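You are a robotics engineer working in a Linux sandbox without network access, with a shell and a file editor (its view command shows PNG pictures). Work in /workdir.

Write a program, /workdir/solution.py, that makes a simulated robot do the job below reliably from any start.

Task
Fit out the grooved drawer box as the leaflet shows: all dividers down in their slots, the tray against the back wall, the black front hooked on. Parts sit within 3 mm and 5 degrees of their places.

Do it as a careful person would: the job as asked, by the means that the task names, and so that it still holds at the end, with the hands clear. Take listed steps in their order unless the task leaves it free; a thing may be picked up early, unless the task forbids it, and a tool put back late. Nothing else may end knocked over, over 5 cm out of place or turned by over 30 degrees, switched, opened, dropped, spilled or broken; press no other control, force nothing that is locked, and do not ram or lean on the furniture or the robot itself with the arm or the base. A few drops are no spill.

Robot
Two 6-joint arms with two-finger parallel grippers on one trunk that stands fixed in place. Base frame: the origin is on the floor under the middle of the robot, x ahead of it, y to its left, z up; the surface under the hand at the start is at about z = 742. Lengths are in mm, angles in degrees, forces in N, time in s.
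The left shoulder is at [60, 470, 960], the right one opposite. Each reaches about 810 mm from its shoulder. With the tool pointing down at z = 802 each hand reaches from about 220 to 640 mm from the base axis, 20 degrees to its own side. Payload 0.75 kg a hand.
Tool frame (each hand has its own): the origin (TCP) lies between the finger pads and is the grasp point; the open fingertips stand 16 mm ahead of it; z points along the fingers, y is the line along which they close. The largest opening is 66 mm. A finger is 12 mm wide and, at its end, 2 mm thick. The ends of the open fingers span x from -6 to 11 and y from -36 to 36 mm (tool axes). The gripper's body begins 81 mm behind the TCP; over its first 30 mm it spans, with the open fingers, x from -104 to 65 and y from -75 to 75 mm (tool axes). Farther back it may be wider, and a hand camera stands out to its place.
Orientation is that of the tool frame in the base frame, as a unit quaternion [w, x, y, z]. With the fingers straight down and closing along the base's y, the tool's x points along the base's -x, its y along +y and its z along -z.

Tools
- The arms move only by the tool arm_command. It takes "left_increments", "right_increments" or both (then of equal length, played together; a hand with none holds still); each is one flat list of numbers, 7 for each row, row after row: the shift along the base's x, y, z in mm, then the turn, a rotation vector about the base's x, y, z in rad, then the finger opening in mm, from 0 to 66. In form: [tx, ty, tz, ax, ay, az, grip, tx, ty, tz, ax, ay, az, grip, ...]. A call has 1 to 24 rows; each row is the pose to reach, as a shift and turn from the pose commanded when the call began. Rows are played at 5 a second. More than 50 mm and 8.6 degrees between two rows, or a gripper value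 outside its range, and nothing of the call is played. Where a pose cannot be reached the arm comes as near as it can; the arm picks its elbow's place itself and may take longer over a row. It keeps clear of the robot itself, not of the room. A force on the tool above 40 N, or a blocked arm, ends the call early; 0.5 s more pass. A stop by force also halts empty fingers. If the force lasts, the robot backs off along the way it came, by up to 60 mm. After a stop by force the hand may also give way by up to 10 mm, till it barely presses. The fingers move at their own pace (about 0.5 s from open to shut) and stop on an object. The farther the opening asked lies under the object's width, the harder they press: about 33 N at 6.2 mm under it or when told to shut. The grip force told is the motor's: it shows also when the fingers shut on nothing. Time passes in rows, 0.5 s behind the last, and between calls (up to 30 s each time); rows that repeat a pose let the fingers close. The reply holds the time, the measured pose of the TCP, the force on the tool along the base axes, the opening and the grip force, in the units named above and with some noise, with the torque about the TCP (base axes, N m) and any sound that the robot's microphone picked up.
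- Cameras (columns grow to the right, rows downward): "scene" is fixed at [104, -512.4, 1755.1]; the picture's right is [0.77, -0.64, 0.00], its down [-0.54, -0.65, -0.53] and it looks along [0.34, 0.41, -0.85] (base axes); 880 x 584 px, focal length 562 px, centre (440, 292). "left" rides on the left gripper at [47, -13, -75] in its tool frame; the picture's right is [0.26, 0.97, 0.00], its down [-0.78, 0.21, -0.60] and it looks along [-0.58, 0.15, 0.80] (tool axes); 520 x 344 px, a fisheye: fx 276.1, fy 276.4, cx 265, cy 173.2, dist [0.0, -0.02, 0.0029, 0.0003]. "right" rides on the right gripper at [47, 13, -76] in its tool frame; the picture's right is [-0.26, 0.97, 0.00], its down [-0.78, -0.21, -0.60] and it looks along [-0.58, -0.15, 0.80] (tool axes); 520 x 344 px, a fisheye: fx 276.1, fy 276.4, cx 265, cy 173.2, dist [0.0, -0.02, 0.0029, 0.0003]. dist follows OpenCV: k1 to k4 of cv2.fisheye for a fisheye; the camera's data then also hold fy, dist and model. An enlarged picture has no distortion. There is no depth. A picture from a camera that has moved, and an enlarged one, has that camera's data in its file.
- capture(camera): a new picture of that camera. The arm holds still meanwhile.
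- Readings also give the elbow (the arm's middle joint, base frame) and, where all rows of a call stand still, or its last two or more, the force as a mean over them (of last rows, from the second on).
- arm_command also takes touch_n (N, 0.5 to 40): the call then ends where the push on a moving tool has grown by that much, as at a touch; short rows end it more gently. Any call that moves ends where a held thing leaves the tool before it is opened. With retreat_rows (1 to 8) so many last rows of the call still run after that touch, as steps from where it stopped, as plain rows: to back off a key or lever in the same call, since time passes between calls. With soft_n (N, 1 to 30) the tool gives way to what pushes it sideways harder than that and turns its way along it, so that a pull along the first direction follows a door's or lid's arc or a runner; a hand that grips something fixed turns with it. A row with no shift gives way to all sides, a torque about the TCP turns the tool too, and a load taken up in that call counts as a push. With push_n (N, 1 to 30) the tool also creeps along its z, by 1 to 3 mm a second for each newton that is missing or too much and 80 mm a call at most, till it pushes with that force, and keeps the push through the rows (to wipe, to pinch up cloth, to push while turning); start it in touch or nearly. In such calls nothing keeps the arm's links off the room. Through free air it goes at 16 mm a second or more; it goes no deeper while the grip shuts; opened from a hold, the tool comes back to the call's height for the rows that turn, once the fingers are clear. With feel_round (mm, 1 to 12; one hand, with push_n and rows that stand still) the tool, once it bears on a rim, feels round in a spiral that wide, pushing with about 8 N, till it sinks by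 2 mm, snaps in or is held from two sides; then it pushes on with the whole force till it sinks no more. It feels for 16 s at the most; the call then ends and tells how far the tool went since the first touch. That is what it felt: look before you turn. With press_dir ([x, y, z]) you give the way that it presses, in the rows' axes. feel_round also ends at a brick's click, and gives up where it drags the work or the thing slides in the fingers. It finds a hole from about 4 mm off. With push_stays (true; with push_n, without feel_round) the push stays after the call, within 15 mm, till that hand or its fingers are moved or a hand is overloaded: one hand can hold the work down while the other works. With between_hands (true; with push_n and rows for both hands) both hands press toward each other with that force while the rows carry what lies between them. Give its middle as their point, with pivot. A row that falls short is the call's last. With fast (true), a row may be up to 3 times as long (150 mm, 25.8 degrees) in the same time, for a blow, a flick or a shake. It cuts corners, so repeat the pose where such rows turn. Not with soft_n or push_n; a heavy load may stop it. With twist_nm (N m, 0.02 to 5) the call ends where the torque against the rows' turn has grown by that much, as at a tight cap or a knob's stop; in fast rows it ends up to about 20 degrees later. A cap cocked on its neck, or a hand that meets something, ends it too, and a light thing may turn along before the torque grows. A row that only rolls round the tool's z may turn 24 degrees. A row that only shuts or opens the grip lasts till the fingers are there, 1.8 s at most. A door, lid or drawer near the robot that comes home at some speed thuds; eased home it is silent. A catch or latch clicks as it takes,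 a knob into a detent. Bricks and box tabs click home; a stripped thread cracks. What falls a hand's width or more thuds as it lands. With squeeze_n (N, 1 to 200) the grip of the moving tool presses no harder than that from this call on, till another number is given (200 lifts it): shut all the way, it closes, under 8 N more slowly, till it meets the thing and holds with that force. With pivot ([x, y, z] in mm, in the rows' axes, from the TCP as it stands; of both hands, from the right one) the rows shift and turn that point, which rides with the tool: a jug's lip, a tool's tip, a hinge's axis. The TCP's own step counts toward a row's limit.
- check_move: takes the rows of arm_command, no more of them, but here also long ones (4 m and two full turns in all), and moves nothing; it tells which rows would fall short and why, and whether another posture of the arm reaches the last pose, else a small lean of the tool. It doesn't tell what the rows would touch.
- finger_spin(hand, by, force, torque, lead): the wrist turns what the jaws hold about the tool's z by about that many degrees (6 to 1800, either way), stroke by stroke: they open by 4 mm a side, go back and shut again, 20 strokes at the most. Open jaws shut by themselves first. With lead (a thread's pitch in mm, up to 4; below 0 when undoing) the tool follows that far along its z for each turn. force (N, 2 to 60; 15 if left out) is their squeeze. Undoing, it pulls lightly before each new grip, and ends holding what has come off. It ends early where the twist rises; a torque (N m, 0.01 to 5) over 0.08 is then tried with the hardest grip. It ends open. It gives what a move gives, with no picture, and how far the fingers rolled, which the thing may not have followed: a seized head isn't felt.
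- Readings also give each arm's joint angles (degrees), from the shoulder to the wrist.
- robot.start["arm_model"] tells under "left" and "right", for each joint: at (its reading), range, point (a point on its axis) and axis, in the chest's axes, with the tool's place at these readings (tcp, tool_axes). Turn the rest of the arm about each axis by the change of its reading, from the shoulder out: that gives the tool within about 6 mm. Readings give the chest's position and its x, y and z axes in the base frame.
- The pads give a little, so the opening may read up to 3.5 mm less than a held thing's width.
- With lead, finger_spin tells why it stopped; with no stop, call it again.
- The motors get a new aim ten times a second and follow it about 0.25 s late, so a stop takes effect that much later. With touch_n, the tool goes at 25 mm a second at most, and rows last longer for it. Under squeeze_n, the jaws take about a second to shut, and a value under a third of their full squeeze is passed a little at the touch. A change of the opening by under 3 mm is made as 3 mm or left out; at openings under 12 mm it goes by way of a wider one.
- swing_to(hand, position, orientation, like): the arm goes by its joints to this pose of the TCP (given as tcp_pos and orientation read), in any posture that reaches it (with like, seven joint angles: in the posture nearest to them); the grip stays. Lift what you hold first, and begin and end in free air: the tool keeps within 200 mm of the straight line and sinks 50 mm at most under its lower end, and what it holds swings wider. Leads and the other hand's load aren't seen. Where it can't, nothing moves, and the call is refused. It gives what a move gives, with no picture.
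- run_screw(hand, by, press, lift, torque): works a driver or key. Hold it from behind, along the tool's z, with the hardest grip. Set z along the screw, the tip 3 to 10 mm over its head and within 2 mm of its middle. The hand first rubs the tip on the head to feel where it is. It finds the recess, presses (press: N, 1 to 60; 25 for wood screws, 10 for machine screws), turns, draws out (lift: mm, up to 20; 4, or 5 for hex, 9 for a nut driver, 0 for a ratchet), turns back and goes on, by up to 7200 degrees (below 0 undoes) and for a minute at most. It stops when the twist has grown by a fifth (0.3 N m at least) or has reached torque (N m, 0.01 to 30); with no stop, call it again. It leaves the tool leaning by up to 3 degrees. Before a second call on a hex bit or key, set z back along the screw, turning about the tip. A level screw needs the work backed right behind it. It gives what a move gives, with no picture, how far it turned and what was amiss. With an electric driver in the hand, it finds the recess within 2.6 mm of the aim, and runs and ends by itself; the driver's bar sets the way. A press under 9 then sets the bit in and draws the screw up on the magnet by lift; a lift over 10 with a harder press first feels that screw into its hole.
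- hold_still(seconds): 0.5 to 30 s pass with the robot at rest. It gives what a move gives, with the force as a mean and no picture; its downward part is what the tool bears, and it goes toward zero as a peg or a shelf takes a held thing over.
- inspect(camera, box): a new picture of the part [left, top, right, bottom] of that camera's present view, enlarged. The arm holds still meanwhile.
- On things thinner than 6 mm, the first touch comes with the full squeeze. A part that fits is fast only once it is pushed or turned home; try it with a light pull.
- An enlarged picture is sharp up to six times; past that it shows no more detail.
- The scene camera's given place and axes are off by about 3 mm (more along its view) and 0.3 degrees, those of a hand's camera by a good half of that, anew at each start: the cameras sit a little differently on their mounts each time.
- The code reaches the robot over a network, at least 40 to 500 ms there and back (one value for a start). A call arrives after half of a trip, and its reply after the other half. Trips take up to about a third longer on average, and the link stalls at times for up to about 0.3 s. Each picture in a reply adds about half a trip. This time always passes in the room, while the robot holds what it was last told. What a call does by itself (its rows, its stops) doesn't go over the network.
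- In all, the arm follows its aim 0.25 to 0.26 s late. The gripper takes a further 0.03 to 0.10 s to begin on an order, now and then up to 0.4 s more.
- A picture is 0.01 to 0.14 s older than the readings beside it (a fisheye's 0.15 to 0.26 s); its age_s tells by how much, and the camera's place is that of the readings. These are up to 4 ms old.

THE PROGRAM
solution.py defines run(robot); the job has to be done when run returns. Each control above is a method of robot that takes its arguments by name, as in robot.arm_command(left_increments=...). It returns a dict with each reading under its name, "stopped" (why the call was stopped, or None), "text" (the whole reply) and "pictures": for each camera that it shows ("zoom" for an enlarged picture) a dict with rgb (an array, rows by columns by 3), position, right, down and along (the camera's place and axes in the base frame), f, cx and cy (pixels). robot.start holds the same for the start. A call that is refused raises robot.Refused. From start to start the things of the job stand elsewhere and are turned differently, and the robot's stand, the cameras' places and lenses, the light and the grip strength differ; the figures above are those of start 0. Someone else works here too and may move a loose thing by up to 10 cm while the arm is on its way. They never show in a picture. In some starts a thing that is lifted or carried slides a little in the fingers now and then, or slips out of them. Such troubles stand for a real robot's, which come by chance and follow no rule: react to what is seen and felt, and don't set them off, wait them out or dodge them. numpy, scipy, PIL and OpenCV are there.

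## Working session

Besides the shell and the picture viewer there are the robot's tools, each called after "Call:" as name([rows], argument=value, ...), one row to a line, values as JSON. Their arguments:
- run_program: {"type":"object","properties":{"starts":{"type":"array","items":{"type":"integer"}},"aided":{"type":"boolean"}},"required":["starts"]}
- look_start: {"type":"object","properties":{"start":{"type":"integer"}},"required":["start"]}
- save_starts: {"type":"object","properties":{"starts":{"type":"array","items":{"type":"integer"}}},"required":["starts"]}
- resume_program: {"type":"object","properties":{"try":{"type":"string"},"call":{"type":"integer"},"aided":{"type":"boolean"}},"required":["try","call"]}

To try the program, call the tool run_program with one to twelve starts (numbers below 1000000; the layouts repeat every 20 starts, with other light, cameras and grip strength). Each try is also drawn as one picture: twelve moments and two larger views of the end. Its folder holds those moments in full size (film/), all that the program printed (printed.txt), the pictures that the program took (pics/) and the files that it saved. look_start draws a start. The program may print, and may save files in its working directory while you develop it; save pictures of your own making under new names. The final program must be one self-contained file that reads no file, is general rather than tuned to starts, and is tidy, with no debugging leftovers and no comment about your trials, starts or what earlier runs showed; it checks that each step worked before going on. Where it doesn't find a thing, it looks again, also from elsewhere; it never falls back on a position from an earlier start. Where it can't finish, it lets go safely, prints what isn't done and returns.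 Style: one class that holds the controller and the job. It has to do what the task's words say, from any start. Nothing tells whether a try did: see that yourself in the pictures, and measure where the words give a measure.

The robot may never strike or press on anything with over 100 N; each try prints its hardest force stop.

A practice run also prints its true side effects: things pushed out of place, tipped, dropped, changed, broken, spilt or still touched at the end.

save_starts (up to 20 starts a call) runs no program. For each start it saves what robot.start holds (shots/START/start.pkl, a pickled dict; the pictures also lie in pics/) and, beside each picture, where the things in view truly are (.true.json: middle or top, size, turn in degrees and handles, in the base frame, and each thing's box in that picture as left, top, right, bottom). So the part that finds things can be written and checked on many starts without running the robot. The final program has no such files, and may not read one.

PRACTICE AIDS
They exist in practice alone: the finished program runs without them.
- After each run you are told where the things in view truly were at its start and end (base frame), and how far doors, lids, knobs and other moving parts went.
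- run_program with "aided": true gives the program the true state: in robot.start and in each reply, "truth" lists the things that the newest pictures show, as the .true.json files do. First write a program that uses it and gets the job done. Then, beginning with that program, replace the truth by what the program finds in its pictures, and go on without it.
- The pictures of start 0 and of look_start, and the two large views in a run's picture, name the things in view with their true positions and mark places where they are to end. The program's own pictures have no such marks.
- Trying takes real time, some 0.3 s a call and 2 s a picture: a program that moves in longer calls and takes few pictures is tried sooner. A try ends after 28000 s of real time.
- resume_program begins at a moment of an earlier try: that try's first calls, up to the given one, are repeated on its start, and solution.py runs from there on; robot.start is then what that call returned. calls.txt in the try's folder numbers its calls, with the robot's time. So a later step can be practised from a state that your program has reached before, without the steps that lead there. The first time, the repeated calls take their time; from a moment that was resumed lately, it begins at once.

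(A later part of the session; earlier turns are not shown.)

```bash
cd /workdir; ls; ls work work/src; wc -l work/src/*; cat solution.py; cat work/dev.py
```

```text
pics
runs
shots
solution.py
start0
work
work:
X16.pkl
X3.pkl
__pycache__
a1.py
a2.py
a3.py
a4.py
a5.py
a6.py
a7.py
c1.py
c2.py
cal16.pkl
cal3.pkl
cam.py
dev.py
exp.py
fits.py
g1.py
g2.py
g3.py
g4.py
g5.py
kin.py
m0.png
m1.png
m2.png
m3.png
m4.png
main.py
mont.py
o1
o2
plot.py
reach.py
src
t1.py
t2.py
t3.py
tape.py
v.png
v16.png
v3.png
vis.py

work/src:
1_geometry.py
2_things.py
3_pictures.py
4_state.py
5_motion.py
6_look.py
7a_plan.py
7b_job.py
8_end.py
  154 work/src/1_geometry.py
  218 work/src/2_things.py
  217 work/src/3_pictures.py
  148 work/src/4_state.py
  157 work/src/5_motion.py
  277 work/src/6_look.py
  148 work/src/7a_plan.py
  155 work/src/7b_job.py
   10 work/src/8_end.py
 1484 total
import sys; sys.path.insert(0,'/workdir/work')
import dev, numpy as np
def run(robot):
    m,f=dev.start(robot)
    try:
        f.survey()
        for k in range(2):
            for h in m.HANDS:
                f.watch(h,'box',elsewhere=True); f.look([h+' camera','scene'],['box'])
            for h in m.HANDS: f.park(h)
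    finally: dev.state(m,f)
"""Development harness: builds main.py from src/, logs calls, draws fits."""
import glob, os, pickle, sys, time, json, zlib
import numpy as np, cv2
np.set_printoptions(precision=2,suppress=True,linewidth=220)
def build(dst='/workdir/work/main.py'):
    open(dst,'w').write(''.join(open(f).read() for f in sorted(glob.glob('/workdir/work/src/*.py'))))
def load(path):
    import importlib.util
    spec=importlib.util.spec_from_file_location('main',path); m=importlib.util.module_from_spec(spec); sys.modules['main']=m; spec.loader.exec_module(m); return m
class Tap:
    """wraps the robot: keeps truth away from the program, records the replies"""
    def __init__(s,robot):
        s._r=robot; s.Refused=robot.Refused; s.truth={}; s.n=0; s.f=open('calls.pkl','wb'); s.last={}
        s.start=s._take('start',{},robot.start)
    def _take(s,name,kw,r):
        r=dict(r); 
        for t in r.get('truth') or []: pass
        if r.get('truth'): s.truth=r['truth']
        if 'clock' in r: s.last=r
        small=dict(r); small['pictures']={k:{**p,'rgb':p['rgb'] if name=='start' else None} for k,p in (r.get('pictures') or {}).items()}
        pickle.dump((name,kw,small),s.f); s.f.flush()
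        if r.get('stopped'): log('STOPPED',s.n,name,r['stopped'])
        return r
    def __getattr__(s,name):
        def call(**kw):
            s.n+=1
            try: r=getattr(s._r,name)(**kw)
            except s.Refused as e:
                pickle.dump((name,kw,str(e)),s.f); log('REFUSED',s.n,name,e); raise
            return s._take(name,kw,r)
        return call
LOG=None
def log(*a):
    global LOG
    if LOG is None: LOG=open('log.txt','w')
    print(*a,file=LOG,flush=True)
def overlay(m,view,edges,worth=None):
    im=np.ascontiguousarray(np.clip((view.rgb/255.)**.75*255,0,255).astype(np.uint8))
    for k,(a,b) in enumerate(zip(m.pixels(view,edges[:,:3]-.35*edges[:,3:6]),m.pixels(view,edges[:,:3]+.35*edges[:,3:6]))):
        col=(0,255,255) if worth is None or worth[k]>.4 else (255,0,255)
        cv2.line(im,tuple(np.rint(a*16).astype(int)),tuple(np.rint(b*16).astype(int)),col,1,cv2.LINE_AA,4)
    return im
def instrument(m,save=True):
    F=m.DrawerFitter; os.makedirs('fits',exist_ok=True)
    def wrap(name,after=None,before=None):
        if not hasattr(F,name): return
        old=getattr(F,name)
        def new(self,*a,**k):
            if before: before(self,*a,**k)
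            t=time.process_time(); r=old(self,*a,**k)
            if after: after(self,r,time.process_time()-t,*a,**k)
            return r
        setattr(F,name,new)
    def photo(self,r,t,camera,points):
        if r: r.n=self.robot.n; r.drawn=[]
    wrap('photograph',photo)
    def match(self,r,t,view,name,doubt=None):
        if r is None: log(f'    #{view.n} {view.camera} {name}: hidden'); return
        log(f'    #{view.n} {view.camera} {name}{"" if doubt is None else " wide"}: {r.score:.2f} n{r.count} d{r.twist[:3].round(1)}{np.degrees(r.twist[3:]).round(1)} {t:.1f}s')
        if save:
            M=self.where(name); mv=m.motion(r.twist,M[:3,3]); e=m.carry_edges(mv,self.visible(view.camera,view.pose,name,mv))
            e=e[m.in_picture(view,m.pixels(view,e[:,:3]),3)]
            if len(e):
                w=m.edge_offsets(view,e,1.0)[1]
                pickle.dump((view.n,name,m.pixels(view,e[:,:3]-.35*e[:,3:6]).astype(np.float32),m.pixels(view,e[:,:3]+.35*e[:,3:6]).astype(np.float32),w.astype(np.float16),r.score,view.pose,mv@M),open('fits/all.pkl','ab'))
    wrap('match',match)
    def brief(a): return ' '.join(x if isinstance(x,str) else str(x[:3,3].round(0)) if getattr(x,'shape',0)==(4,4) else str(x)[:40] for x in a)
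    for name in ('travel','watch','find','pick','insert','drag','turn_round','anchor','press','release','shift_box','recover','regrip'):
        wrap(name,before=lambda self,*a,_n=name,**k:log(f'[{self.robot.n} t{self.robot.last.get("clock",0):.0f}] {_n}',brief(a)),
             after=(lambda self,r,t,*a,_n=name,**k:log(f'   {_n} ->',r if isinstance(r,(bool,str,np.bool_,type(None))) else '',f'{t:.1f}s')) if name in ('pick','insert','drag','shift_box') else None)
    wrap('weigh_side',lambda self,r,t,view,name:log(f'      side {name} {self.frames[name].side:.1f}'))
    wrap('route',lambda self,r,t,hand,goal:r[0]>1 and log(f'      route lack {r[0]:.0f} rows {len(r[1])} {t:.1f}s'))
    def settle(self,r,t,hand,goal,*a,**k):
        d=m.difference(self.where(hand),goal); log(f'    [{self.robot.n}] settle {r} {d[:3].round(1)} {np.degrees(d[3:]).round(2)} F{self.robot.last[hand+"_ft_force"]}')
    wrap('settle',settle)
    wrap('jaws',lambda self,r,t,hand,o:o<10 and log(f'    [{self.robot.n}] jaws {hand} {r} {self.robot.last[hand+"_grip_force"]}N'))
    def offs(self,r,t,name,*a):
        log(f'    [{self.robot.n}] ends {name} {r[0].round(1)} {r[1].round(1)}')
    wrap('ends',offs)
def state(m,f):
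    for n in f.things():
        M=f.where(n); log(f'  {n}: {M[:3,3].round(1)} yaw {np.degrees(np.arctan2(M[1,0],M[0,0])):.1f} tilt {np.degrees(np.arccos(min(1,M[2,2]))):.1f} in {f.frames[n].parent} side {f.frames[n].side:.0f}')
    for h in m.HANDS: log(' ',h,'offsets',np.degrees(f.frames[h+' joints'].local),'sag',np.degrees(f.arms[h].sag),'fric',np.degrees(f.arms[h].friction))
    log('  mat',f.mat_edge,'leaflet',(-f.fixtures[-2][:,3]@f.fixtures[-2][:,:3]-100*f.fixtures[-2][0,:3]).round(0),f.fixtures[-2][:,4])
def start(robot,path='/workdir/work/main.py'):
    import shutil; shutil.copy(path,'main.py')
    m=load('main.py'); instrument(m); f=m.DrawerFitter(Tap(robot)); return m,f
if __name__=='__main__': build()
```

```bash
cd /workdir/work/src; cat 1_geometry.py 2_things.py
```

```text
"""Fits out the grooved drawer box: dividers, tray, tray dividers and the hook-on front.

The parts are found by fitting their edges in enlarged pictures. One Kalman filter holds the
places of all things, the errors of the cameras and the errors of the arms' readings.
Lengths are in mm, angles in rad, poses are 4 x 4 matrices.
"""
from itertools import product
from types import SimpleNamespace as Record

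import cv2
import numpy as np
from scipy.linalg import block_diag
from scipy.sparse import coo_matrix
from scipy.sparse.csgraph import dijkstra
from scipy.spatial.transform import Rotation

DEG = np.pi / 180


# ---------------------------------------------------------------- poses and solids

def shift(x=0.0, y=0.0, z=0.0):
    M = np.eye(4)
    M[:3, 3] = x, y, z
    return M


def turn(axis, angle):
    """Turn about the axis 0, 1 or 2; an array of angles gives an array of poses."""
    M = np.tile(np.eye(4), np.shape(angle) + (1, 1))
    a, b = (axis + 1) % 3, (axis + 2) % 3
    M[..., a, a] = M[..., b, b] = np.cos(angle)
    M[..., b, a] = np.sin(angle)
    M[..., a, b] = -np.sin(angle)
    return M


def pose(rotation, position):
    M = shift(*position)
    M[:3, :3] = rotation
    return M


def inverse(M):
    return pose(M[:3, :3].T, -M[:3, :3].T @ M[:3, 3])


def carry(M, points):
    return points @ np.swapaxes(M[..., :3, :3], -1, -2) + M[..., None, :3, 3]


def motion(twist, about=(0.0, 0.0, 0.0)):
    """The move that shifts a point by twist[:3] and turns about it by twist[3:]."""
    R = Rotation.from_rotvec(twist[3:]).as_matrix()
    return pose(R, about - R @ about + twist[:3])


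def difference(A, B):
    """Shift and rotation vector that take pose B to pose A."""
    return np.r_[A[:3, 3] - B[:3, 3], Rotation.from_matrix(A[:3, :3] @ B[:3, :3].T).as_rotvec()]


def between(A, B, share):
    return motion(difference(B, A) * share, A[:3, 3]) @ A


def adjoint(M):
    A = np.zeros((6, 6))
    A[:3, :3] = A[3:, 3:] = M[:3, :3]
    A[:3, 3:] = np.cross(M[:3, 3], M[:3, :3].T).T
    return A


def spread(x, y, z, about_x, about_y, about_z):
    """Covariance of a pose, from deviations in mm and degrees."""
    return np.diag(np.square([x, y, z, about_x * DEG, about_y * DEG, about_z * DEG]))


def unit(v):
    return v / (np.linalg.norm(v, axis=-1, keepdims=True) + 1e-12)


def cuboids(rows):
    return np.array(rows, float).reshape(-1, 3, 2)


def corners(solids):
    return np.array([c for solid in solids for c in product(*solid)])


def blocks(solids, M, grow=0.0):
    """Cuboids at a pose, each as the 3 x 5 array [rotation into it | offset | half size]."""
    out = np.zeros((len(solids), 3, 5))
    out[:, :, :4] = inverse(M)[:3]
    out[:, :, 3] -= solids.mean(2)
    out[:, :, 4] = np.diff(solids)[..., 0] / 2 + grow
    return out


def within(points, solid):
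    flat = points @ solid[:, :, :3].reshape(-1, 3).T
    return flat.reshape(points.shape[:-1] + (len(solid), 3)) + solid[:, :, 3]


def gap(points, solid):
    """Distance from each point to the nearest block, negative inside."""
    d = np.abs(within(points, solid)) - solid[:, :, 4]
    return (np.linalg.norm(np.maximum(d, 0), axis=-1) + np.minimum(d.max(-1), 0)).min(-1)


def hidden(eye, points, solid):
    p = within(points, solid)
    way = within(eye, solid) - p + 1e-9
    a, b = (-solid[:, :, 4] - p) / way, (solid[:, :, 4] - p) / way
    enter, leave = np.minimum(a, b).max(-1), np.maximum(a, b).min(-1)
    return ((leave > enter) & (leave > 0) & (enter < 1)).any(-1)


def shape(solids, cuts=(), colour=None, creases=(1,), shortest=5.0, bulk=(), **more):
    """A body of cuboids less cuts, with sample points along its edges.

    creases tells which edges count, by the quarters of space that are filled around them;
    bulk takes up room but has no straight edges.
    """
    solids, cuts = cuboids(solids), cuboids(cuts)
    ticks = [np.unique(np.concatenate([solids, cuts])[:, a]) for a in range(3)]
    cells = np.stack(np.meshgrid(*[(t[1:] + t[:-1]) / 2 for t in ticks], indexing="ij"), -1)
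    inside = [((cells[..., None, :] > s[:, :, 0]) & (cells[..., None, :] < s[:, :, 1]))
              .all(-1).any(-1) for s in (solids, cuts)]
    filled = np.pad(inside[0] & ~inside[1], 1).astype(int)
    samples = [np.zeros((0, 7))]
    for a, b, c in (0, 1, 2), (1, 0, 2), (2, 0, 1):
        f = filled.transpose(a, b, c)
        crease = np.isin(f[:, 1:, 1:] + f[:, :-1, 1:] + f[:, 1:, :-1] + f[:, :-1, :-1], creases)
        for j, k in zip(*np.nonzero(crease.any(0))):
            for low, high in ticks[a][np.nonzero(np.diff(crease[:, j, k]))[0]].reshape(-1, 2):
                if high - low < shortest:
                    continue
                count = max(1, round((high - low - 4) / 8))
                pitch = (high - low - 4) / count
                rows = np.zeros((count, 7))
                rows[:, a] = low + 2 + (np.arange(count) + 0.5) * pitch
                rows[:, b], rows[:, c], rows[:, 3 + a] = ticks[b][j], ticks[c][k], pitch / 2
                rows[:, 6] = 1 / max(1, np.sqrt(count))
                samples.append(rows)
    return Record(solids=np.concatenate([solids, cuboids(bulk)]), edges=np.concatenate(samples),
                  colour=colour, height=solids[:, 2].max(), length=2 * solids[:, 0].max(), **more)


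def carry_edges(M, edges):
    """Edge samples are rows of point, half the stretch of edge it stands for, and weight."""
    return np.c_[carry(M, edges[:, :3]), edges[:, 3:6] @ M[:3, :3].T, edges[:, 6]]


# ---------------------------------------------------------------- the things of the job

TABLE, MAT = 740.0, 742.0
TABLE_TOP = cuboids([0, 1500, -1500, 1500, 700, TABLE])
LANE = 110 / 3
HALF_TURN = turn(2, np.pi)

# Mean and deviation of log brightness, log red/green and log green/blue, against the table's.
COLOURS = {"yellow": ([0.35, 0.06, 0.35], [0.35, 0.07, 0.12]),
           "brown": ([-0.2, 0.08, -0.08], [0.35, 0.06, 0.07]),
           "cream": ([0.8, -0.07, -0.03], [0.3, 0.08, 0.11]),
           "black": ([-0.85, -0.15, -0.32], [0.6, 0.07, 0.09])}


def slot(middle, width=7.0):
    return middle - width / 2, middle + width / 2


def holds(spots, depth, easy, thickness=6.0, side=0.0):
    """Where the fingertips may take a part: along it, below its top and off its middle plane.

    easy is the distance from the middle at which its weight begins to twist it in the fingers.
    """
    return Record(spots=spots, depth=depth, easy=easy, thickness=thickness, side=side)


BOX = shape([[-172, 172, -122, 122, 0, 8], [-172, -160, -122, 122, 0, 85],
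             [160, 172, -122, 122, 0, 85], [-172, 172, -122, -110, 0, 85],
             [-172, 172, 110, 122, 0, 85]],
            [[-165, 165, *slot(y), 8, 85] for y in (-LANE, LANE)]
            + [[*slot(x), 0, 115, 8, 85] for x in (-96, 32, 96)]
            + [[*slot(x), -115, 0, 8, 85] for x in (-32, 32, 96)]
            + [[-172, -160, *slot(y, 22), 81, 85] for y in (-75, 75)],
            "yellow", creases=(1, 3), shortest=7.5, sided=True)
LONG = shape([[-164, 164, -3, 3, 0, 40.5], [-164, 164, -1.5, 1.5, 0, 42]],
             [[*slot(x), -3, 3, 21, 42] for x in (-96, -32, 32, 96)],
             "brown", shortest=7.5, sided=False, entry=77,
             holds=holds([-76, -64, -52, -12, 0, 12, 52, 64, 76], 19, 70))
CROSS = shape([[-114, 114, -3, 3, 0, 42]], [[*slot(x), -3, 3, 0, 21] for x in (-LANE, LANE)],
              "cream", sided=False, entry=77,
              holds=holds(range(-84, 85, 7), 19, 80))
SHORT = shape([[-73.5, 73.5, -3, 3, 0, 42]], [[*slot(-3.7), -3, 3, 0, 21]],
              "cream", sided=True, entry=77,
              holds=holds(range(-49, 50, 7), 19, 70))
TRAY = shape([[-108.5, 108.5, -55, 55, 0, 4], [-108.5, 108.5, -55, -47, 0, 30],
              [-108.5, 108.5, 47, 55, 0, 30], [-108.5, -101.5, -55, 55, 0, 30],
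              [101.5, 108.5, -55, 55, 0, 30]], [[*slot(x), -51, 51, 4, 30] for x in (-35, 35)],
             "brown", creases=(1, 3), shortest=7.5, sided=False, entry=35,
             holds=holds([-16, -8, 0, 8, 16], 20, 30, 8, -51))
SMALL = shape([[-50.5, 50.5, -3, 3, 0, 26]], [], "cream", sided=False, entry=26,
              holds=holds(range(-21, 22, 7), 14, 40))
FRONT = shape([[-135, 135, -8.3, 8.3, 0, 114.5]]
              + [[*slot(x, 20), *rest] for x in (-75, 75)
                 for rest in ([8.3, 10, 78, 97], [8.3, 24.5, 76, 78], [22.5, 24.5, 62, 78])],
              [], "black", bulk=[-14, 14, -32, -8, 43, 71], sided=True, entry=18,
              holds=holds([-16, -8, 0, 8, 16], 22, 14, 18))
RACK = shape([[-68, -46, -125, 125, 0, 22], [46, 68, -125, 125, 0, 22]], creases=(), sided=False)
STAND = shape([[-34, -20, -42, 42, 0, 15], [20, 34, -42, 42, 0, 15]], creases=(), sided=False)
REST = shape([[-130, 130, -30, 30, 0, 8], [-130, -108, -30, 30, 0, 28],
              [108, 130, -30, 30, 0, 28]], creases=(), sided=False)

HOLDERS = {"divider rack": RACK, "front holder": REST, "small holder": STAND}

# In the leaflet's order: shape, holder, place in the holder, what it goes into, its seat there.
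ACROSS = turn(2, np.pi / 2)
PARTS = {name: Record(shape=form, holder=holder, stored=stored, host=host, seat=seat)
         for name, form, holder, stored, host, seat in [
    ("long divider 1", LONG, "divider rack", shift(0, -105, 8), "box", shift(0, -LANE, 8)),
    ("long divider 2", LONG, "divider rack", shift(0, -63, 8), "box", shift(0, LANE, 8)),
    ("cross divider 1", CROSS, "divider rack", shift(0, -21, 8), "box", shift(96, 0, 8) @ ACROSS),
    ("cross divider 2", CROSS, "divider rack", shift(0, 21, 8), "box", shift(32, 0, 8) @ ACROSS),
    ("short divider 1", SHORT, "divider rack", shift(0, 63, 8), "box",
     shift(-32, -40.4, 8) @ ACROSS.T),
    ("short divider 2", SHORT, "divider rack", shift(0, 105, 8), "box",
     shift(-96, 40.4, 8) @ ACROSS),
    ("tray", TRAY, None, None, "box", shift(105, 0, 50) @ ACROSS.T),
    ("tray divider 1", SMALL, "small holder", shift(0, 22, 8), "tray", shift(-35, 0, 4) @ ACROSS),
    ("tray divider 2", SMALL, "small holder", shift(0, -22, 8), "tray", shift(35, 0, 4) @ ACROSS),
    ("front", FRONT, "front holder", shift(0, 0, 8), "box", shift(-181, 0, 5) @ ACROSS.T)]}


# ---------------------------------------------------------------- the arms

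HANDS = "left", "right"
SHOULDER = {"left": np.array([60.0, 470, 960]), "right": np.array([60.0, -470, 960])}
ELBOW, FOREARM, WRIST = np.array([59.55, 0, 300]), 300.0, 199.8
FINGERTIP = shift(z=16)
DOWN = turn(1, np.pi)
REACH = 596.0
LOWEST = np.array([-165, -95, 5, -120, 12, -168]) * DEG
HIGHEST = np.array([165, 68, 170, 120, 123, 168]) * DEG
# How far each joint hangs off its command, and how far friction lets it trail to either side.
SAG = np.array([0, 1.1, 0.45, 0, 0, 0]) * DEG
FRICTION = np.array([0.17, 0.75, 0.35, 0.25, 0.25, 0.25]) * DEG

MOUNTING = cuboids([[-250, 180, -600, 600, 790, 835], [-20, 160, 370, 570, 835, 990],
                    [-20, 160, -570, -370, 835, 990]])
UPPER_ARM = cuboids([[-25, 25, -45, 45, -20, 70], [-18, 18, -18, 18, 70, 250],
                     [-25, 90, -50, 50, 240, 330]])
LOWER_ARM = cuboids([[-25, 25, -50, 50, -25, 70], [-18, 18, -18, 18, 70, 150],
                     [-28, 28, -42, 42, 150, 322]])
GRIPPER = cuboids([[-34, 34, -36, 36, -210, -133], [-44, 16, -25, 25, -135, -99],
                   [-118, -40, -24, 24, -138, -92], [-24, 24, -76, 76, -103, -72]])
LENS = cuboids([20, 62, -26, 26, -94, -68])


def links(hand, q):
    """The poses behind each of the six joints."""
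    steps = (shift(*SHOULDER[hand]) @ turn(2, q[0]), turn(1, q[1]), shift(*ELBOW) @ turn(1, q[2]),
             shift(z=FOREARM) @ turn(2, q[3]), turn(1, q[4]), turn(2, q[5]))
    out = [steps[0]]
    for step in steps[1:]:
        out.append(out[-1] @ step)
    return out


def forward(hand, q):
    return links(hand, q)[-1] @ shift(z=WRIST)


def wrist_of(M):
    return M[..., :3, 3] - WRIST * M[..., :3, 2]


def joints(hand, M):
    """Joint angles for tool poses; out of reach, the arm is stretched toward them."""
    w = wrist_of(M) - SHOULDER[hand]
    upper = np.linalg.norm(ELBOW)
    d = np.clip(np.linalg.norm(w, axis=-1), 20, upper + FOREARM - 1)
    kink = np.arctan2(ELBOW[0], ELBOW[2])
    waist = np.arctan2(w[..., 1], w[..., 0])
    lean = (np.arctan2(np.hypot(w[..., 0], w[..., 1]), w[..., 2]) - kink
            - np.arccos((upper ** 2 + d ** 2 - FOREARM ** 2) / (2 * upper * d)))
    bend = kink + np.arccos((d ** 2 - upper ** 2 - FOREARM ** 2) / (2 * upper * FOREARM))
    W = turn(1, -lean - bend) @ turn(2, -waist) @ M
    return np.stack([waist, lean, bend, np.arctan2(W[..., 1, 2], W[..., 0, 2]),
                     np.arccos(np.clip(W[..., 2, 2], -1, 1)),
                     np.arctan2(W[..., 2, 1], -W[..., 2, 0])], -1)


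def stretch_cost(distance):
    """Grows as the wrist comes near the end of its reach."""
    return np.where(distance < REACH, (np.maximum(distance - 555, 0) / 25) ** 2, np.inf)


def crowding(room):
    """Grows as a gap gets narrow."""
    return np.where(room > 2.5, (np.maximum(8 - room, 0) / 5) ** 2, np.inf)


def finger_size(back):
    """Half width, inner face and outer face of a finger, so far behind its tip."""
    return min(6 + 0.33 * back, 29), 0.09 * back, min(2 + 0.38 * back, 28)


def finger_solids(opening):
    rows = []
    for near, far in (0, 14), (14, 28), (28, 46), (46, 88):
        half, _, outer = finger_size(far)
        rows += [[-half, half, *sorted(side * (opening / 2 + np.array([0.09 * near, outer]))),
                  16 - far, 16 - near] for side in (1, -1)]
    return cuboids(rows)


def hand_points(opening):
    points = []
    for back in 0, 6, 12, 18, 25, 32, 40, 52, 66:
        half, inner, outer = finger_size(back)
        points += [[x, side * (opening / 2 + y), 16 - back]
                   for x, y, side in product((-half, half), (inner, outer), (1, -1))]
    return np.concatenate([points, corners(GRIPPER), corners(LENS)])


def other_hand(hand):
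    return HANDS[hand == "left"]


def raised(hand, tool, lift, reach):
    """The tool pose lifted, and drawn toward the shoulder till the wrist is within that reach."""
    w = wrist_of(tool) + [0, 0, lift] - SHOULDER[hand]
    out = np.hypot(w[0], w[1])
    share = min(1.0, np.sqrt(max(reach ** 2 - w[2] ** 2, 250 ** 2)) / out) if lift else 1.0
    return shift(*w[:2] * (share - 1), lift) @ tool


def workable(hand, tools):
    """Cost of tool poses for an arm; infinite beyond its reach or its joints' range."""
    q = joints(hand, tools)
    cost = stretch_cost(np.linalg.norm(wrist_of(tools) - SHOULDER[hand], axis=-1))
    return np.where(((q > LOWEST) & (q < HIGHEST)).all(-1), cost, np.inf)


def grips(spots, side, height, tilts):
    """Tool poses that pinch an upright wall from above, leaning along it; with spot and lean."""
    rows = np.array(list(product(spots, np.multiply(tilts, DEG), (0, np.pi))))
    tools = turn(1, rows[:, 1]) @ DOWN @ turn(2, rows[:, 2]) @ inverse(FINGERTIP)
    tools[:, :3, 3] += rows[:, :1] * [1, 0, 0] + [0, side, height]
    return tools, rows[:, 0], rows[:, 1]


def seat_in_box(name):
    plan = PARTS[name]
    return plan.seat if plan.host == "box" else PARTS[plan.host].seat @ plan.seat


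def fitted_before(name):
    """The box and the parts that go in before this one, as blocks in the box's frame."""
    earlier = list(PARTS)[:list(PARTS).index(name)]
    return np.concatenate([blocks(BOX.solids, np.eye(4))]
                          + [blocks(PARTS[part].shape.solids, seat_in_box(part)) for part in earlier])


def ring(x_range, y_range):
    """Points all round a level rectangle."""
    points = np.array(list(product(*(np.linspace(*r, int(np.ptp(r) / 12) + 2) for r in (x_range, y_range)), [0])))
    return points[np.isin(points[:, 0], x_range) | np.isin(points[:, 1], y_range)]
```

```bash
cd /workdir/work/src; cat 3_pictures.py 4_state.py
```

```text
# ---------------------------------------------------------------- pictures

def camera_pose(picture):
    axes = np.array([picture["right"], picture["down"], picture["along"]]).T
    return pose(Rotation.from_matrix(axes).as_matrix(), picture["position"])


def lens_pixels(lens, local):
    """Pixels in a camera's own, unenlarged picture of points in its frame."""
    side = np.hypot(local[:, 0], local[:, 1]) + 1e-9
    angle = np.arctan2(side, local[:, 2])
    if lens.get("dist") is None:
        radius = np.tan(np.minimum(angle, 1.4))
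    else:
        radius = angle * np.polyval([*lens["dist"][::-1], 1], np.minimum(angle, 1.3) ** 2)
    return local[:, :2] * (lens["f"] * radius / side)[:, None] + [lens["cx"], lens["cy"]]


def in_frame(lens, local):
    u = lens_pixels(lens, local)
    return ((u > 2) & (u < np.array(lens["rgb"].shape[1::-1]) - 2)).all(-1)


def make_view(camera, picture, M):
    rgb = picture["rgb"]
    image = cv2.GaussianBlur(np.log(rgb.astype(np.float32) + 25), (0, 0), 0.9)
    angle, strength = gradients(image, 0.8)
    grain = np.median(strength)
    low = max(0.01, 2.2 * grain) * 1e4
    ridge = cv2.Canny((strength * np.cos(angle) * 1e4).astype(np.int16),
                      (strength * np.sin(angle) * 1e4).astype(np.int16),
                      low, 1.8 * low, L2gradient=True) > 0
    distance = [cv2.distanceTransform(
        np.uint8(~ridge | (np.abs(np.sin(angle - k * np.pi / 12)) > 0.26)), cv2.DIST_L2, 3)
        for k in range(12)]
    return Record(camera=camera, pose=M, rgb=rgb, image=image, distance=np.stack(distance),
                  faint=max(0.012, 2 * grain), f=picture["f"], size=np.array(rgb.shape[1::-1]),
                  centre=np.array([picture["cx"], picture["cy"]]) - 0.5)


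def gradients(image, blur):
    gx, gy = (cv2.Sobel(image, cv2.CV_32F, *order) / 8 for order in ((1, 0), (0, 1)))
    xx, yy, xy = (cv2.GaussianBlur(a.sum(-1), (0, 0), blur) for a in (gx * gx, gy * gy, gx * gy))
    return np.arctan2(2 * xy, xx - yy) / 2, np.sqrt(np.hypot(xx - yy, 2 * xy))


def pixels(view, points):
    local = (points - view.pose[:3, 3]) @ view.pose[:3, :3]
    return local[..., :2] / np.maximum(local[..., 2:], 1) * view.f + view.centre


def in_picture(view, u, border=0):
    return ((u >= border) & (u <= view.size - 1 - border)).all(-1)


def edge_slopes(eye, edges, about):
    """How far a twist about a point moves each edge sample across its line of sight."""
    normal = unit(np.cross(edges[:, 3:6], edges[:, :3] - eye))
    return np.c_[normal, np.cross(edges[:, :3] - about, normal)]


def edge_pixels(view, edges):
    """Pixel, half stretch, normal and pixels per mm of each edge sample."""
    points, stretch = edges[:, :3], edges[:, 3:6]
    u = pixels(view, points)
    along = pixels(view, points + stretch) - u
    normal = unit(along[:, ::-1] * [-1, 1])
    across = pixels(view, points + edge_slopes(view.pose[:3, 3], edges, 0)[:, :3]) - u
    scale = (across * normal).sum(1)
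    return u, along, normal * np.sign(scale)[:, None], np.abs(scale) + 1e-6


def edge_offsets(view, edges, slack):
    """For each sample the offset in mm of the best edge near it, its worth, and the tolerance."""
    u, along, normal, scale = edge_pixels(view, edges)
    tolerance = np.maximum(1.0, 0.4 * scale)
    reach = int(2.5 * slack * np.median(tolerance)) + 3
    steps = np.arange(-reach, reach + 1)
    grid = (u[:, None, None] + steps[:, None, None] * normal[:, None, None]
            + np.linspace(-0.85, 0.85, 7)[:, None] * along[:, None, None]).astype(np.float32)
    profile = cv2.remap(view.image, grid.reshape(len(u), -1, 2), None, cv2.INTER_LINEAR,
                        borderMode=cv2.BORDER_REPLICATE).reshape(len(u), -1, 7, 3).mean(2)
    slope = np.linalg.norm(profile[:, 2:] - profile[:, :-2], axis=-1) / 2
    a, b, c = slope[:, :-2], slope[:, 1:-1], slope[:, 2:]
    peak = (b > a) & (b >= c)
    offset = steps[2:-2] + peak * 0.5 * (a - c) / np.minimum(a - 2 * b + c, -1e-9)
    worth = (peak * b ** 2 / (b ** 2 + view.faint ** 2)
             / (1 + (offset / (slack * tolerance[:, None])) ** 2) ** 2)
    best = np.arange(len(u)), worth.argmax(1)
    return offset[best] / scale, worth[best], tolerance / scale


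def rough_fit(view, edges, about, prior, rng):
    """Random search, coarse to fine, for the twist that lays the samples on the picture's edges."""
    edges = edges[rng.permutation(len(edges))[:220]]
    _, _, normal, scale = edge_pixels(view, edges)
    way = np.rint(np.arctan2(normal[:, 1], normal[:, 0]) / (np.pi / 12)).astype(int) % 12
    root = 1.2 * np.linalg.cholesky(prior + 1e-12 * np.eye(6))
    slopes = edge_slopes(view.pose[:3, 3], edges, about) @ root * scale[:, None]
    power, axes = np.linalg.eigh(slopes.T @ slopes / len(edges))
    swing = np.sqrt(np.maximum(power, 1e-9))
    finest = max(1.2, 0.4 * np.median(scale))
    if swing[-1] < 0.7 * finest:
        return np.zeros(6)
    to_camera, share = inverse(view.pose), edges[:, 6] / edges[:, 6].sum()
    arms = (edges[:, :3] - about).astype(np.float32)

    def distances(z):
        twist = z @ root.T
        R = np.float32(to_camera[:3, :3] @ Rotation.from_rotvec(twist[:, 3:]).as_matrix())
        local = arms @ R.swapaxes(1, 2) + np.float32(carry(to_camera, about + twist[:, :3]))[:, None]
        u = np.rint(local[..., :2] / np.maximum(local[..., 2:], 1) * view.f + view.centre)
        x, y = np.clip(u, 0, view.size - 1).astype(int).transpose(2, 0, 1)
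        return np.where(in_picture(view, u), view.distance[way, y, x], 99)

    def ranking(tolerance):
        return np.argsort(0.004 * (z * z).sum(1) - 1 / (1 + (d / tolerance) ** 2) @ share)

    coarsest = max(1.5 * finest, 0.25 * np.cbrt(np.maximum(swing[-3:], 1).prod()))
    large = coarsest > 2 * finest
    z = rng.normal(size=(3000 if large else 600, 6))
    z[0] = 0
    d = distances(z)
    for k, tolerance in enumerate(np.geomspace(coarsest, finest, 14 if large else 7)):
        keep = ranking(tolerance)[:max(8, int(60 * 0.82 ** k))]
        z, d = z[keep], d[keep]
        steps = rng.normal(size=(250, 6)) * rng.uniform(0.2, 1, (250, 1))
        fresh = z[rng.integers(len(z), size=250)] + steps * np.minimum(0.5, tolerance / swing) @ axes.T
        z, d = np.concatenate([z, fresh]), np.concatenate([d, distances(fresh)])
    return root @ z[ranking(finest)[0]]


def fine_fit(view, edges, about, prior, twist):
    """Refines a twist; gives it with the information that the picture holds and a score."""
    pull = np.linalg.inv(prior + 1e-12 * np.eye(6))
    for slack in 2.0, 1.4, 1.0, 1.0, 1.0:
        moved = carry_edges(motion(twist, about), edges)
        offset, worth, tolerance = edge_offsets(view, moved, slack)
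        slopes = edge_slopes(view.pose[:3, 3], moved, about + twist[:3])
        weighted = slopes.T * worth * edges[:, 6] / (0.7 * tolerance) ** 2
        information = weighted @ slopes
        step = np.linalg.solve(information + pull, weighted @ offset - pull @ twist)
        turned = Rotation.from_rotvec(step[3:]) * Rotation.from_rotvec(twist[3:])
        twist = np.r_[twist[:3] + step[:3], turned.as_rotvec()]
    return Record(twist=twist, information=information, count=len(edges),
                  score=np.average(worth, weights=edges[:, 6]))


def plan_view(view, height, low, high, pitch):
    """The picture as seen from straight above, on the level plane at that height."""
    x, y = np.meshgrid(np.arange(low[0], high[0], pitch), np.arange(low[1], high[1], pitch))
    points = np.stack([x, y, np.full_like(x, height)], -1)
    u = pixels(view, points).astype(np.float32)
    blur = 0.4 * pitch * view.f / np.linalg.norm(points.mean((0, 1)) - view.pose[:3, 3])
    rgb = cv2.GaussianBlur(view.rgb.astype(np.float32), (0, 0), blur)
    return points, cv2.remap(rgb, u, None, cv2.INTER_LINEAR, borderMode=cv2.BORDER_REPLICATE)


def tones(rgb):
    r, g, b = np.moveaxis(np.log(rgb + 8), -1, 0)
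    return np.stack([g, r - g, g - b], -1)


def largest(mask):
    """The largest connected patch of a mask, without its fringe."""
    count, labels, stats, _ = cv2.connectedComponentsWithStats(cv2.erode(np.uint8(mask), np.ones((2, 2))))
    return labels == (1 + stats[1:, cv2.CC_STAT_AREA].argmax() if count > 1 else -1)


def sightings(view, pieces, base, low, high, shown):
    """The likeliest level places of a set of (shape, pose), by the edges and colour of its top.

    shown tells for a grid of points which of them the picture shows.
    """
    pitch = 2.5
    outline = np.concatenate([carry(M, corners(form.solids)) for form, M in pieces])
    top, radius = outline[:, 2].max(), int(np.hypot(*outline[:, :2].T).max() / pitch) + 3
    points, rgb = plan_view(view, base + top, np.subtract(low, radius * pitch),
                            np.add(high, radius * pitch), pitch)
    angle, strength = gradients(np.log(rgb + 25), 1.0)
    strength = strength / (strength + 0.04)
    colours = sorted({form.colour for form, _ in pieces})
    tone = tones(rgb) - view.table
    layers = [strength * np.cos(2 * angle), strength * np.sin(2 * angle)]
    for mean, deviation in (COLOURS[colour] for colour in colours):
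        layers.append(np.exp(-0.5 * (((tone - mean) / deviation) ** 2).sum(-1)))
    layers = np.float32(np.dstack(layers) * shown(view, points)[..., None])
    scores, yaws = [], np.arange(0, 360, 3) * DEG
    for yaw in yaws:
        pattern = np.zeros((len(colours) + 2, 2 * radius + 1, 2 * radius + 1), np.float32)
        count = 0
        for form, M in pieces:
            edges = carry_edges(turn(2, yaw) @ M, form.edges)
            edges = edges[edges[:, 2] > top - 2]
            x, y = np.rint(edges[:, :2].T / pitch + radius).astype(int)
            twice = 2 * np.arctan2(edges[:, 3], -edges[:, 4])
            np.add.at(pattern, (0, y, x), np.cos(twice))
            np.add.at(pattern, (1, y, x), np.sin(twice))
            count += len(edges)
            for solid in form.solids:
                face = carry(turn(2, yaw) @ M, corners([solid]))
                if face[:, 2].max() > top - 0.5:
                    hull = cv2.convexHull(np.int32(np.rint(face[:, :2] / pitch + radius)))
                    cv2.fillConvexPoly(pattern[2 + colours.index(form.colour)], hull, 1)
        pattern[:2] *= 1.5 / count
        pattern[2:] /= pattern[2:].sum()
        scores.append(cv2.matchTemplate(layers, np.dstack(pattern), cv2.TM_CCORR))
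    best, way = np.max(scores, 0), np.argmax(scores, 0)
    found = []
    for _ in range(4):
        row, column = np.unravel_index(best.argmax(), best.shape)
        place = shift(*points[row + radius, column + radius, :2], base)
        found.append((best[row, column], place @ turn(2, yaws[way[row, column]])))
        cv2.circle(best, (int(column), int(row)), 8, -1, -1)
    return found


# ---------------------------------------------------------------- the controller and the job

ARM_SLACK = spread(0.9, 0.9, 0.9, 0.25, 0.25, 0.25)
STANDING = spread(8, 8, 0.4, 0.15, 0.15, 3)
NUDGED = spread(1.5, 1.5, 0.1, 0.03, 0.03, 0.4)
MOVED = spread(45, 45, 0, 0, 0, 12)
PLAY = spread(1.5, 0.6, 0.2, 0.7, 0.1, 0.3)
SLIDING = spread(1.5, 0.2, 1.5, 0.7, 1.5, 0.2)
SLID = spread(10, 1, 8, 3, 15, 1)
GRIPPED = spread(2.5, 1.5, 2.5, 2.5, 2.5, 1)
STRADDLE, LET_GO = 27, 14
WORTH_A_MOVE = 1.5
POOR_FIT, SURE_FIT = 0.35, 0.55


class DrawerFitter:
    """Looks, plans and moves. A RuntimeError from any step means that the job cannot go on."""

    def __init__(self, robot):
        self.robot = robot
        self.rng = np.random.default_rng(0)
        self.frames, self.cov = {}, np.zeros((0, 0))
        self.arms, self.lenses = {}, {}
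        self.done = []
        self.mat_edge = None
        self.fixtures = blocks(np.concatenate([TABLE_TOP, MOUNTING]), np.eye(4))
        pictures = robot.start["pictures"]
        self.lenses["scene"] = pictures["scene"]
        self.add("scene", None, camera_pose(pictures["scene"]), spread(4, 4, 7, 0.35, 0.35, 0.35))
        for hand in HANDS:
            tool = self.read_tool(robot.start, hand)
            mount = inverse(tool) @ camera_pose(pictures[hand])
            self.arms[hand] = Record(q=joints(hand, tool), command=tool, adrift=True, mount=mount,
                                     grip=66.0, opening=66.0, sag=SAG.copy(), friction=FRICTION.copy())
            self.lenses[hand + " camera"] = pictures[hand]
            self.add(hand + " base", None, np.eye(4), spread(2, 2, 2, 0.08, 0.08, 0.1))
            self.add(hand + " joints", hand + " base", np.zeros(6),
                     np.diag(np.square([0.8, 0.8, 1.0, 2.5, 2.5, 2.5]) * DEG ** 2))
            self.add(hand, hand + " joints", np.eye(4), ARM_SLACK)
            self.add(hand + " camera", hand, mount, spread(2, 2, 2, 0.25, 0.25, 0.25))

    # ------------------------------------------------------------ what is known

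    def add(self, name, parent, local, doubt, form=None):
        """Enters a frame with its pose in its parent's, or forgets what was known of it."""
        if name not in self.frames:
            self.frames[name] = Record(at=slice(len(self.cov), len(self.cov) + 6), shape=form, side=0.0)
            self.cov = block_diag(self.cov, doubt)
        frame = self.frames[name]
        frame.parent, frame.local = parent, local
        self.cov[frame.at] = self.cov[:, frame.at] = 0
        self.cov[frame.at, frame.at] = doubt

    def locate(self, name):
        """The pose of a frame, and the twist that each unknown gives it."""
        if name is None:
            return np.eye(4), np.zeros((6, len(self.cov)))
        frame = self.frames[name]
        M, J = self.locate(frame.parent)
        if frame.local.ndim == 2:
            M = M @ frame.local
            J[:, frame.at] = adjoint(M)
            return M, J
        hand = name.split()[0]
        chain = [M @ link for link in links(hand, self.arms[hand].q + frame.local)]
        J[:, frame.at] = np.transpose([adjoint(link)[:, 3 + axis]
                                       for link, axis in zip(chain, (2, 1, 1, 2, 1, 2))])
        return chain[-1] @ shift(z=WRIST), J

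    def where(self, name):
        return self.locate(name)[0]

    def correct(self, change):
        for frame in self.frames.values():
            step = change[frame.at]
            frame.local = frame.local @ motion(step) if frame.local.ndim == 2 else frame.local + step

    def transform(self, name, rows):
        """Replaces a frame's unknowns by these combinations of all unknowns."""
        A = np.eye(len(self.cov))
        A[self.frames[name].at] = rows
        self.cov = A @ self.cov @ A.T

    def attach(self, name, parent, turned=np.eye(4)):
        """From now on the thing goes with another parent; its axes may be turned as well."""
        (M, J), (P, K) = self.locate(name), self.locate(parent)
        M = M @ turned
        self.transform(name, adjoint(inverse(M)) @ (J - K))
        self.frames[name].parent, self.frames[name].local = parent, inverse(P) @ M

    def turn_round(self, name):
        self.attach(name, self.frames[name].parent, HALF_TURN)
        self.frames[name].side *= -1

    def about_grip(self, name, doubt):
        """A held thing turns about the fingertips, any other about its own foot."""
        frame = self.frames[name]
        if frame.parent not in HANDS:
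            return doubt
        A = adjoint(shift(*(inverse(frame.local) @ FINGERTIP)[:3, 3]))
        return A @ doubt @ A.T

    def loosen(self, name, doubt):
        at = self.frames[name].at
        self.cov[at, at] += self.about_grip(name, doubt)

    def things(self, without=()):
        return [name for name, frame in self.frames.items() if frame.shape and name not in without]

    def held(self, hand):
        return next((name for name in self.things() if self.frames[name].parent == hand), None)

    def members(self, name):
        """A holder is seen by the parts that stand in it."""
        if name in HOLDERS:
            return [part for part in self.things() if self.frames[part].parent == name]
        return [name]

    def solids(self, names, grow=0.0):
        return np.concatenate([np.zeros((0, 3, 5))] + [
            blocks(self.frames[name].shape.solids, self.where(name), grow) for name in names])

    def arm_solids(self, hand, tool=None, grow=0.0, lens=True):
        tool = self.where(hand) if tool is None else tool
        chain = links(hand, joints(hand, tool))
        fingers = finger_solids(self.arms[hand].opening)
        return np.concatenate([blocks(UPPER_ARM, chain[1], grow), blocks(LOWER_ARM, chain[2], grow),
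                               blocks(GRIPPER, tool, grow), blocks(LENS[:int(lens)], tool, grow),
                               blocks(fingers, tool, grow / 2)])

    def obstacles(self, hand, without=()):
        other = other_hand(hand)
        return np.concatenate([self.fixtures, self.arm_solids(other, grow=15),
                               self.solids(self.things([self.held(hand), *without]))])

    def clearance(self, hand, tools, solid, opening=None):
        """For each tool pose, the least gap from the arm and its load to these blocks."""
        points = hand_points(self.arms[hand].opening if opening is None else opening)
        load = self.held(hand)
        if load:
            frame = self.frames[load]
            points = np.concatenate([points, carry(frame.local, frame.shape.edges[::3, :3])])
        q = joints(hand, tools)
        forearm = (shift(*SHOULDER[hand]) @ turn(2, q[:, 0]) @ turn(1, q[:, 1]) @ shift(*ELBOW)
                   @ turn(1, q[:, 2]))
        points = np.concatenate([carry(tools, points), carry(forearm, corners(LOWER_ARM))], 1)
        return np.array([gap(row, solid).min() for row in points])
```

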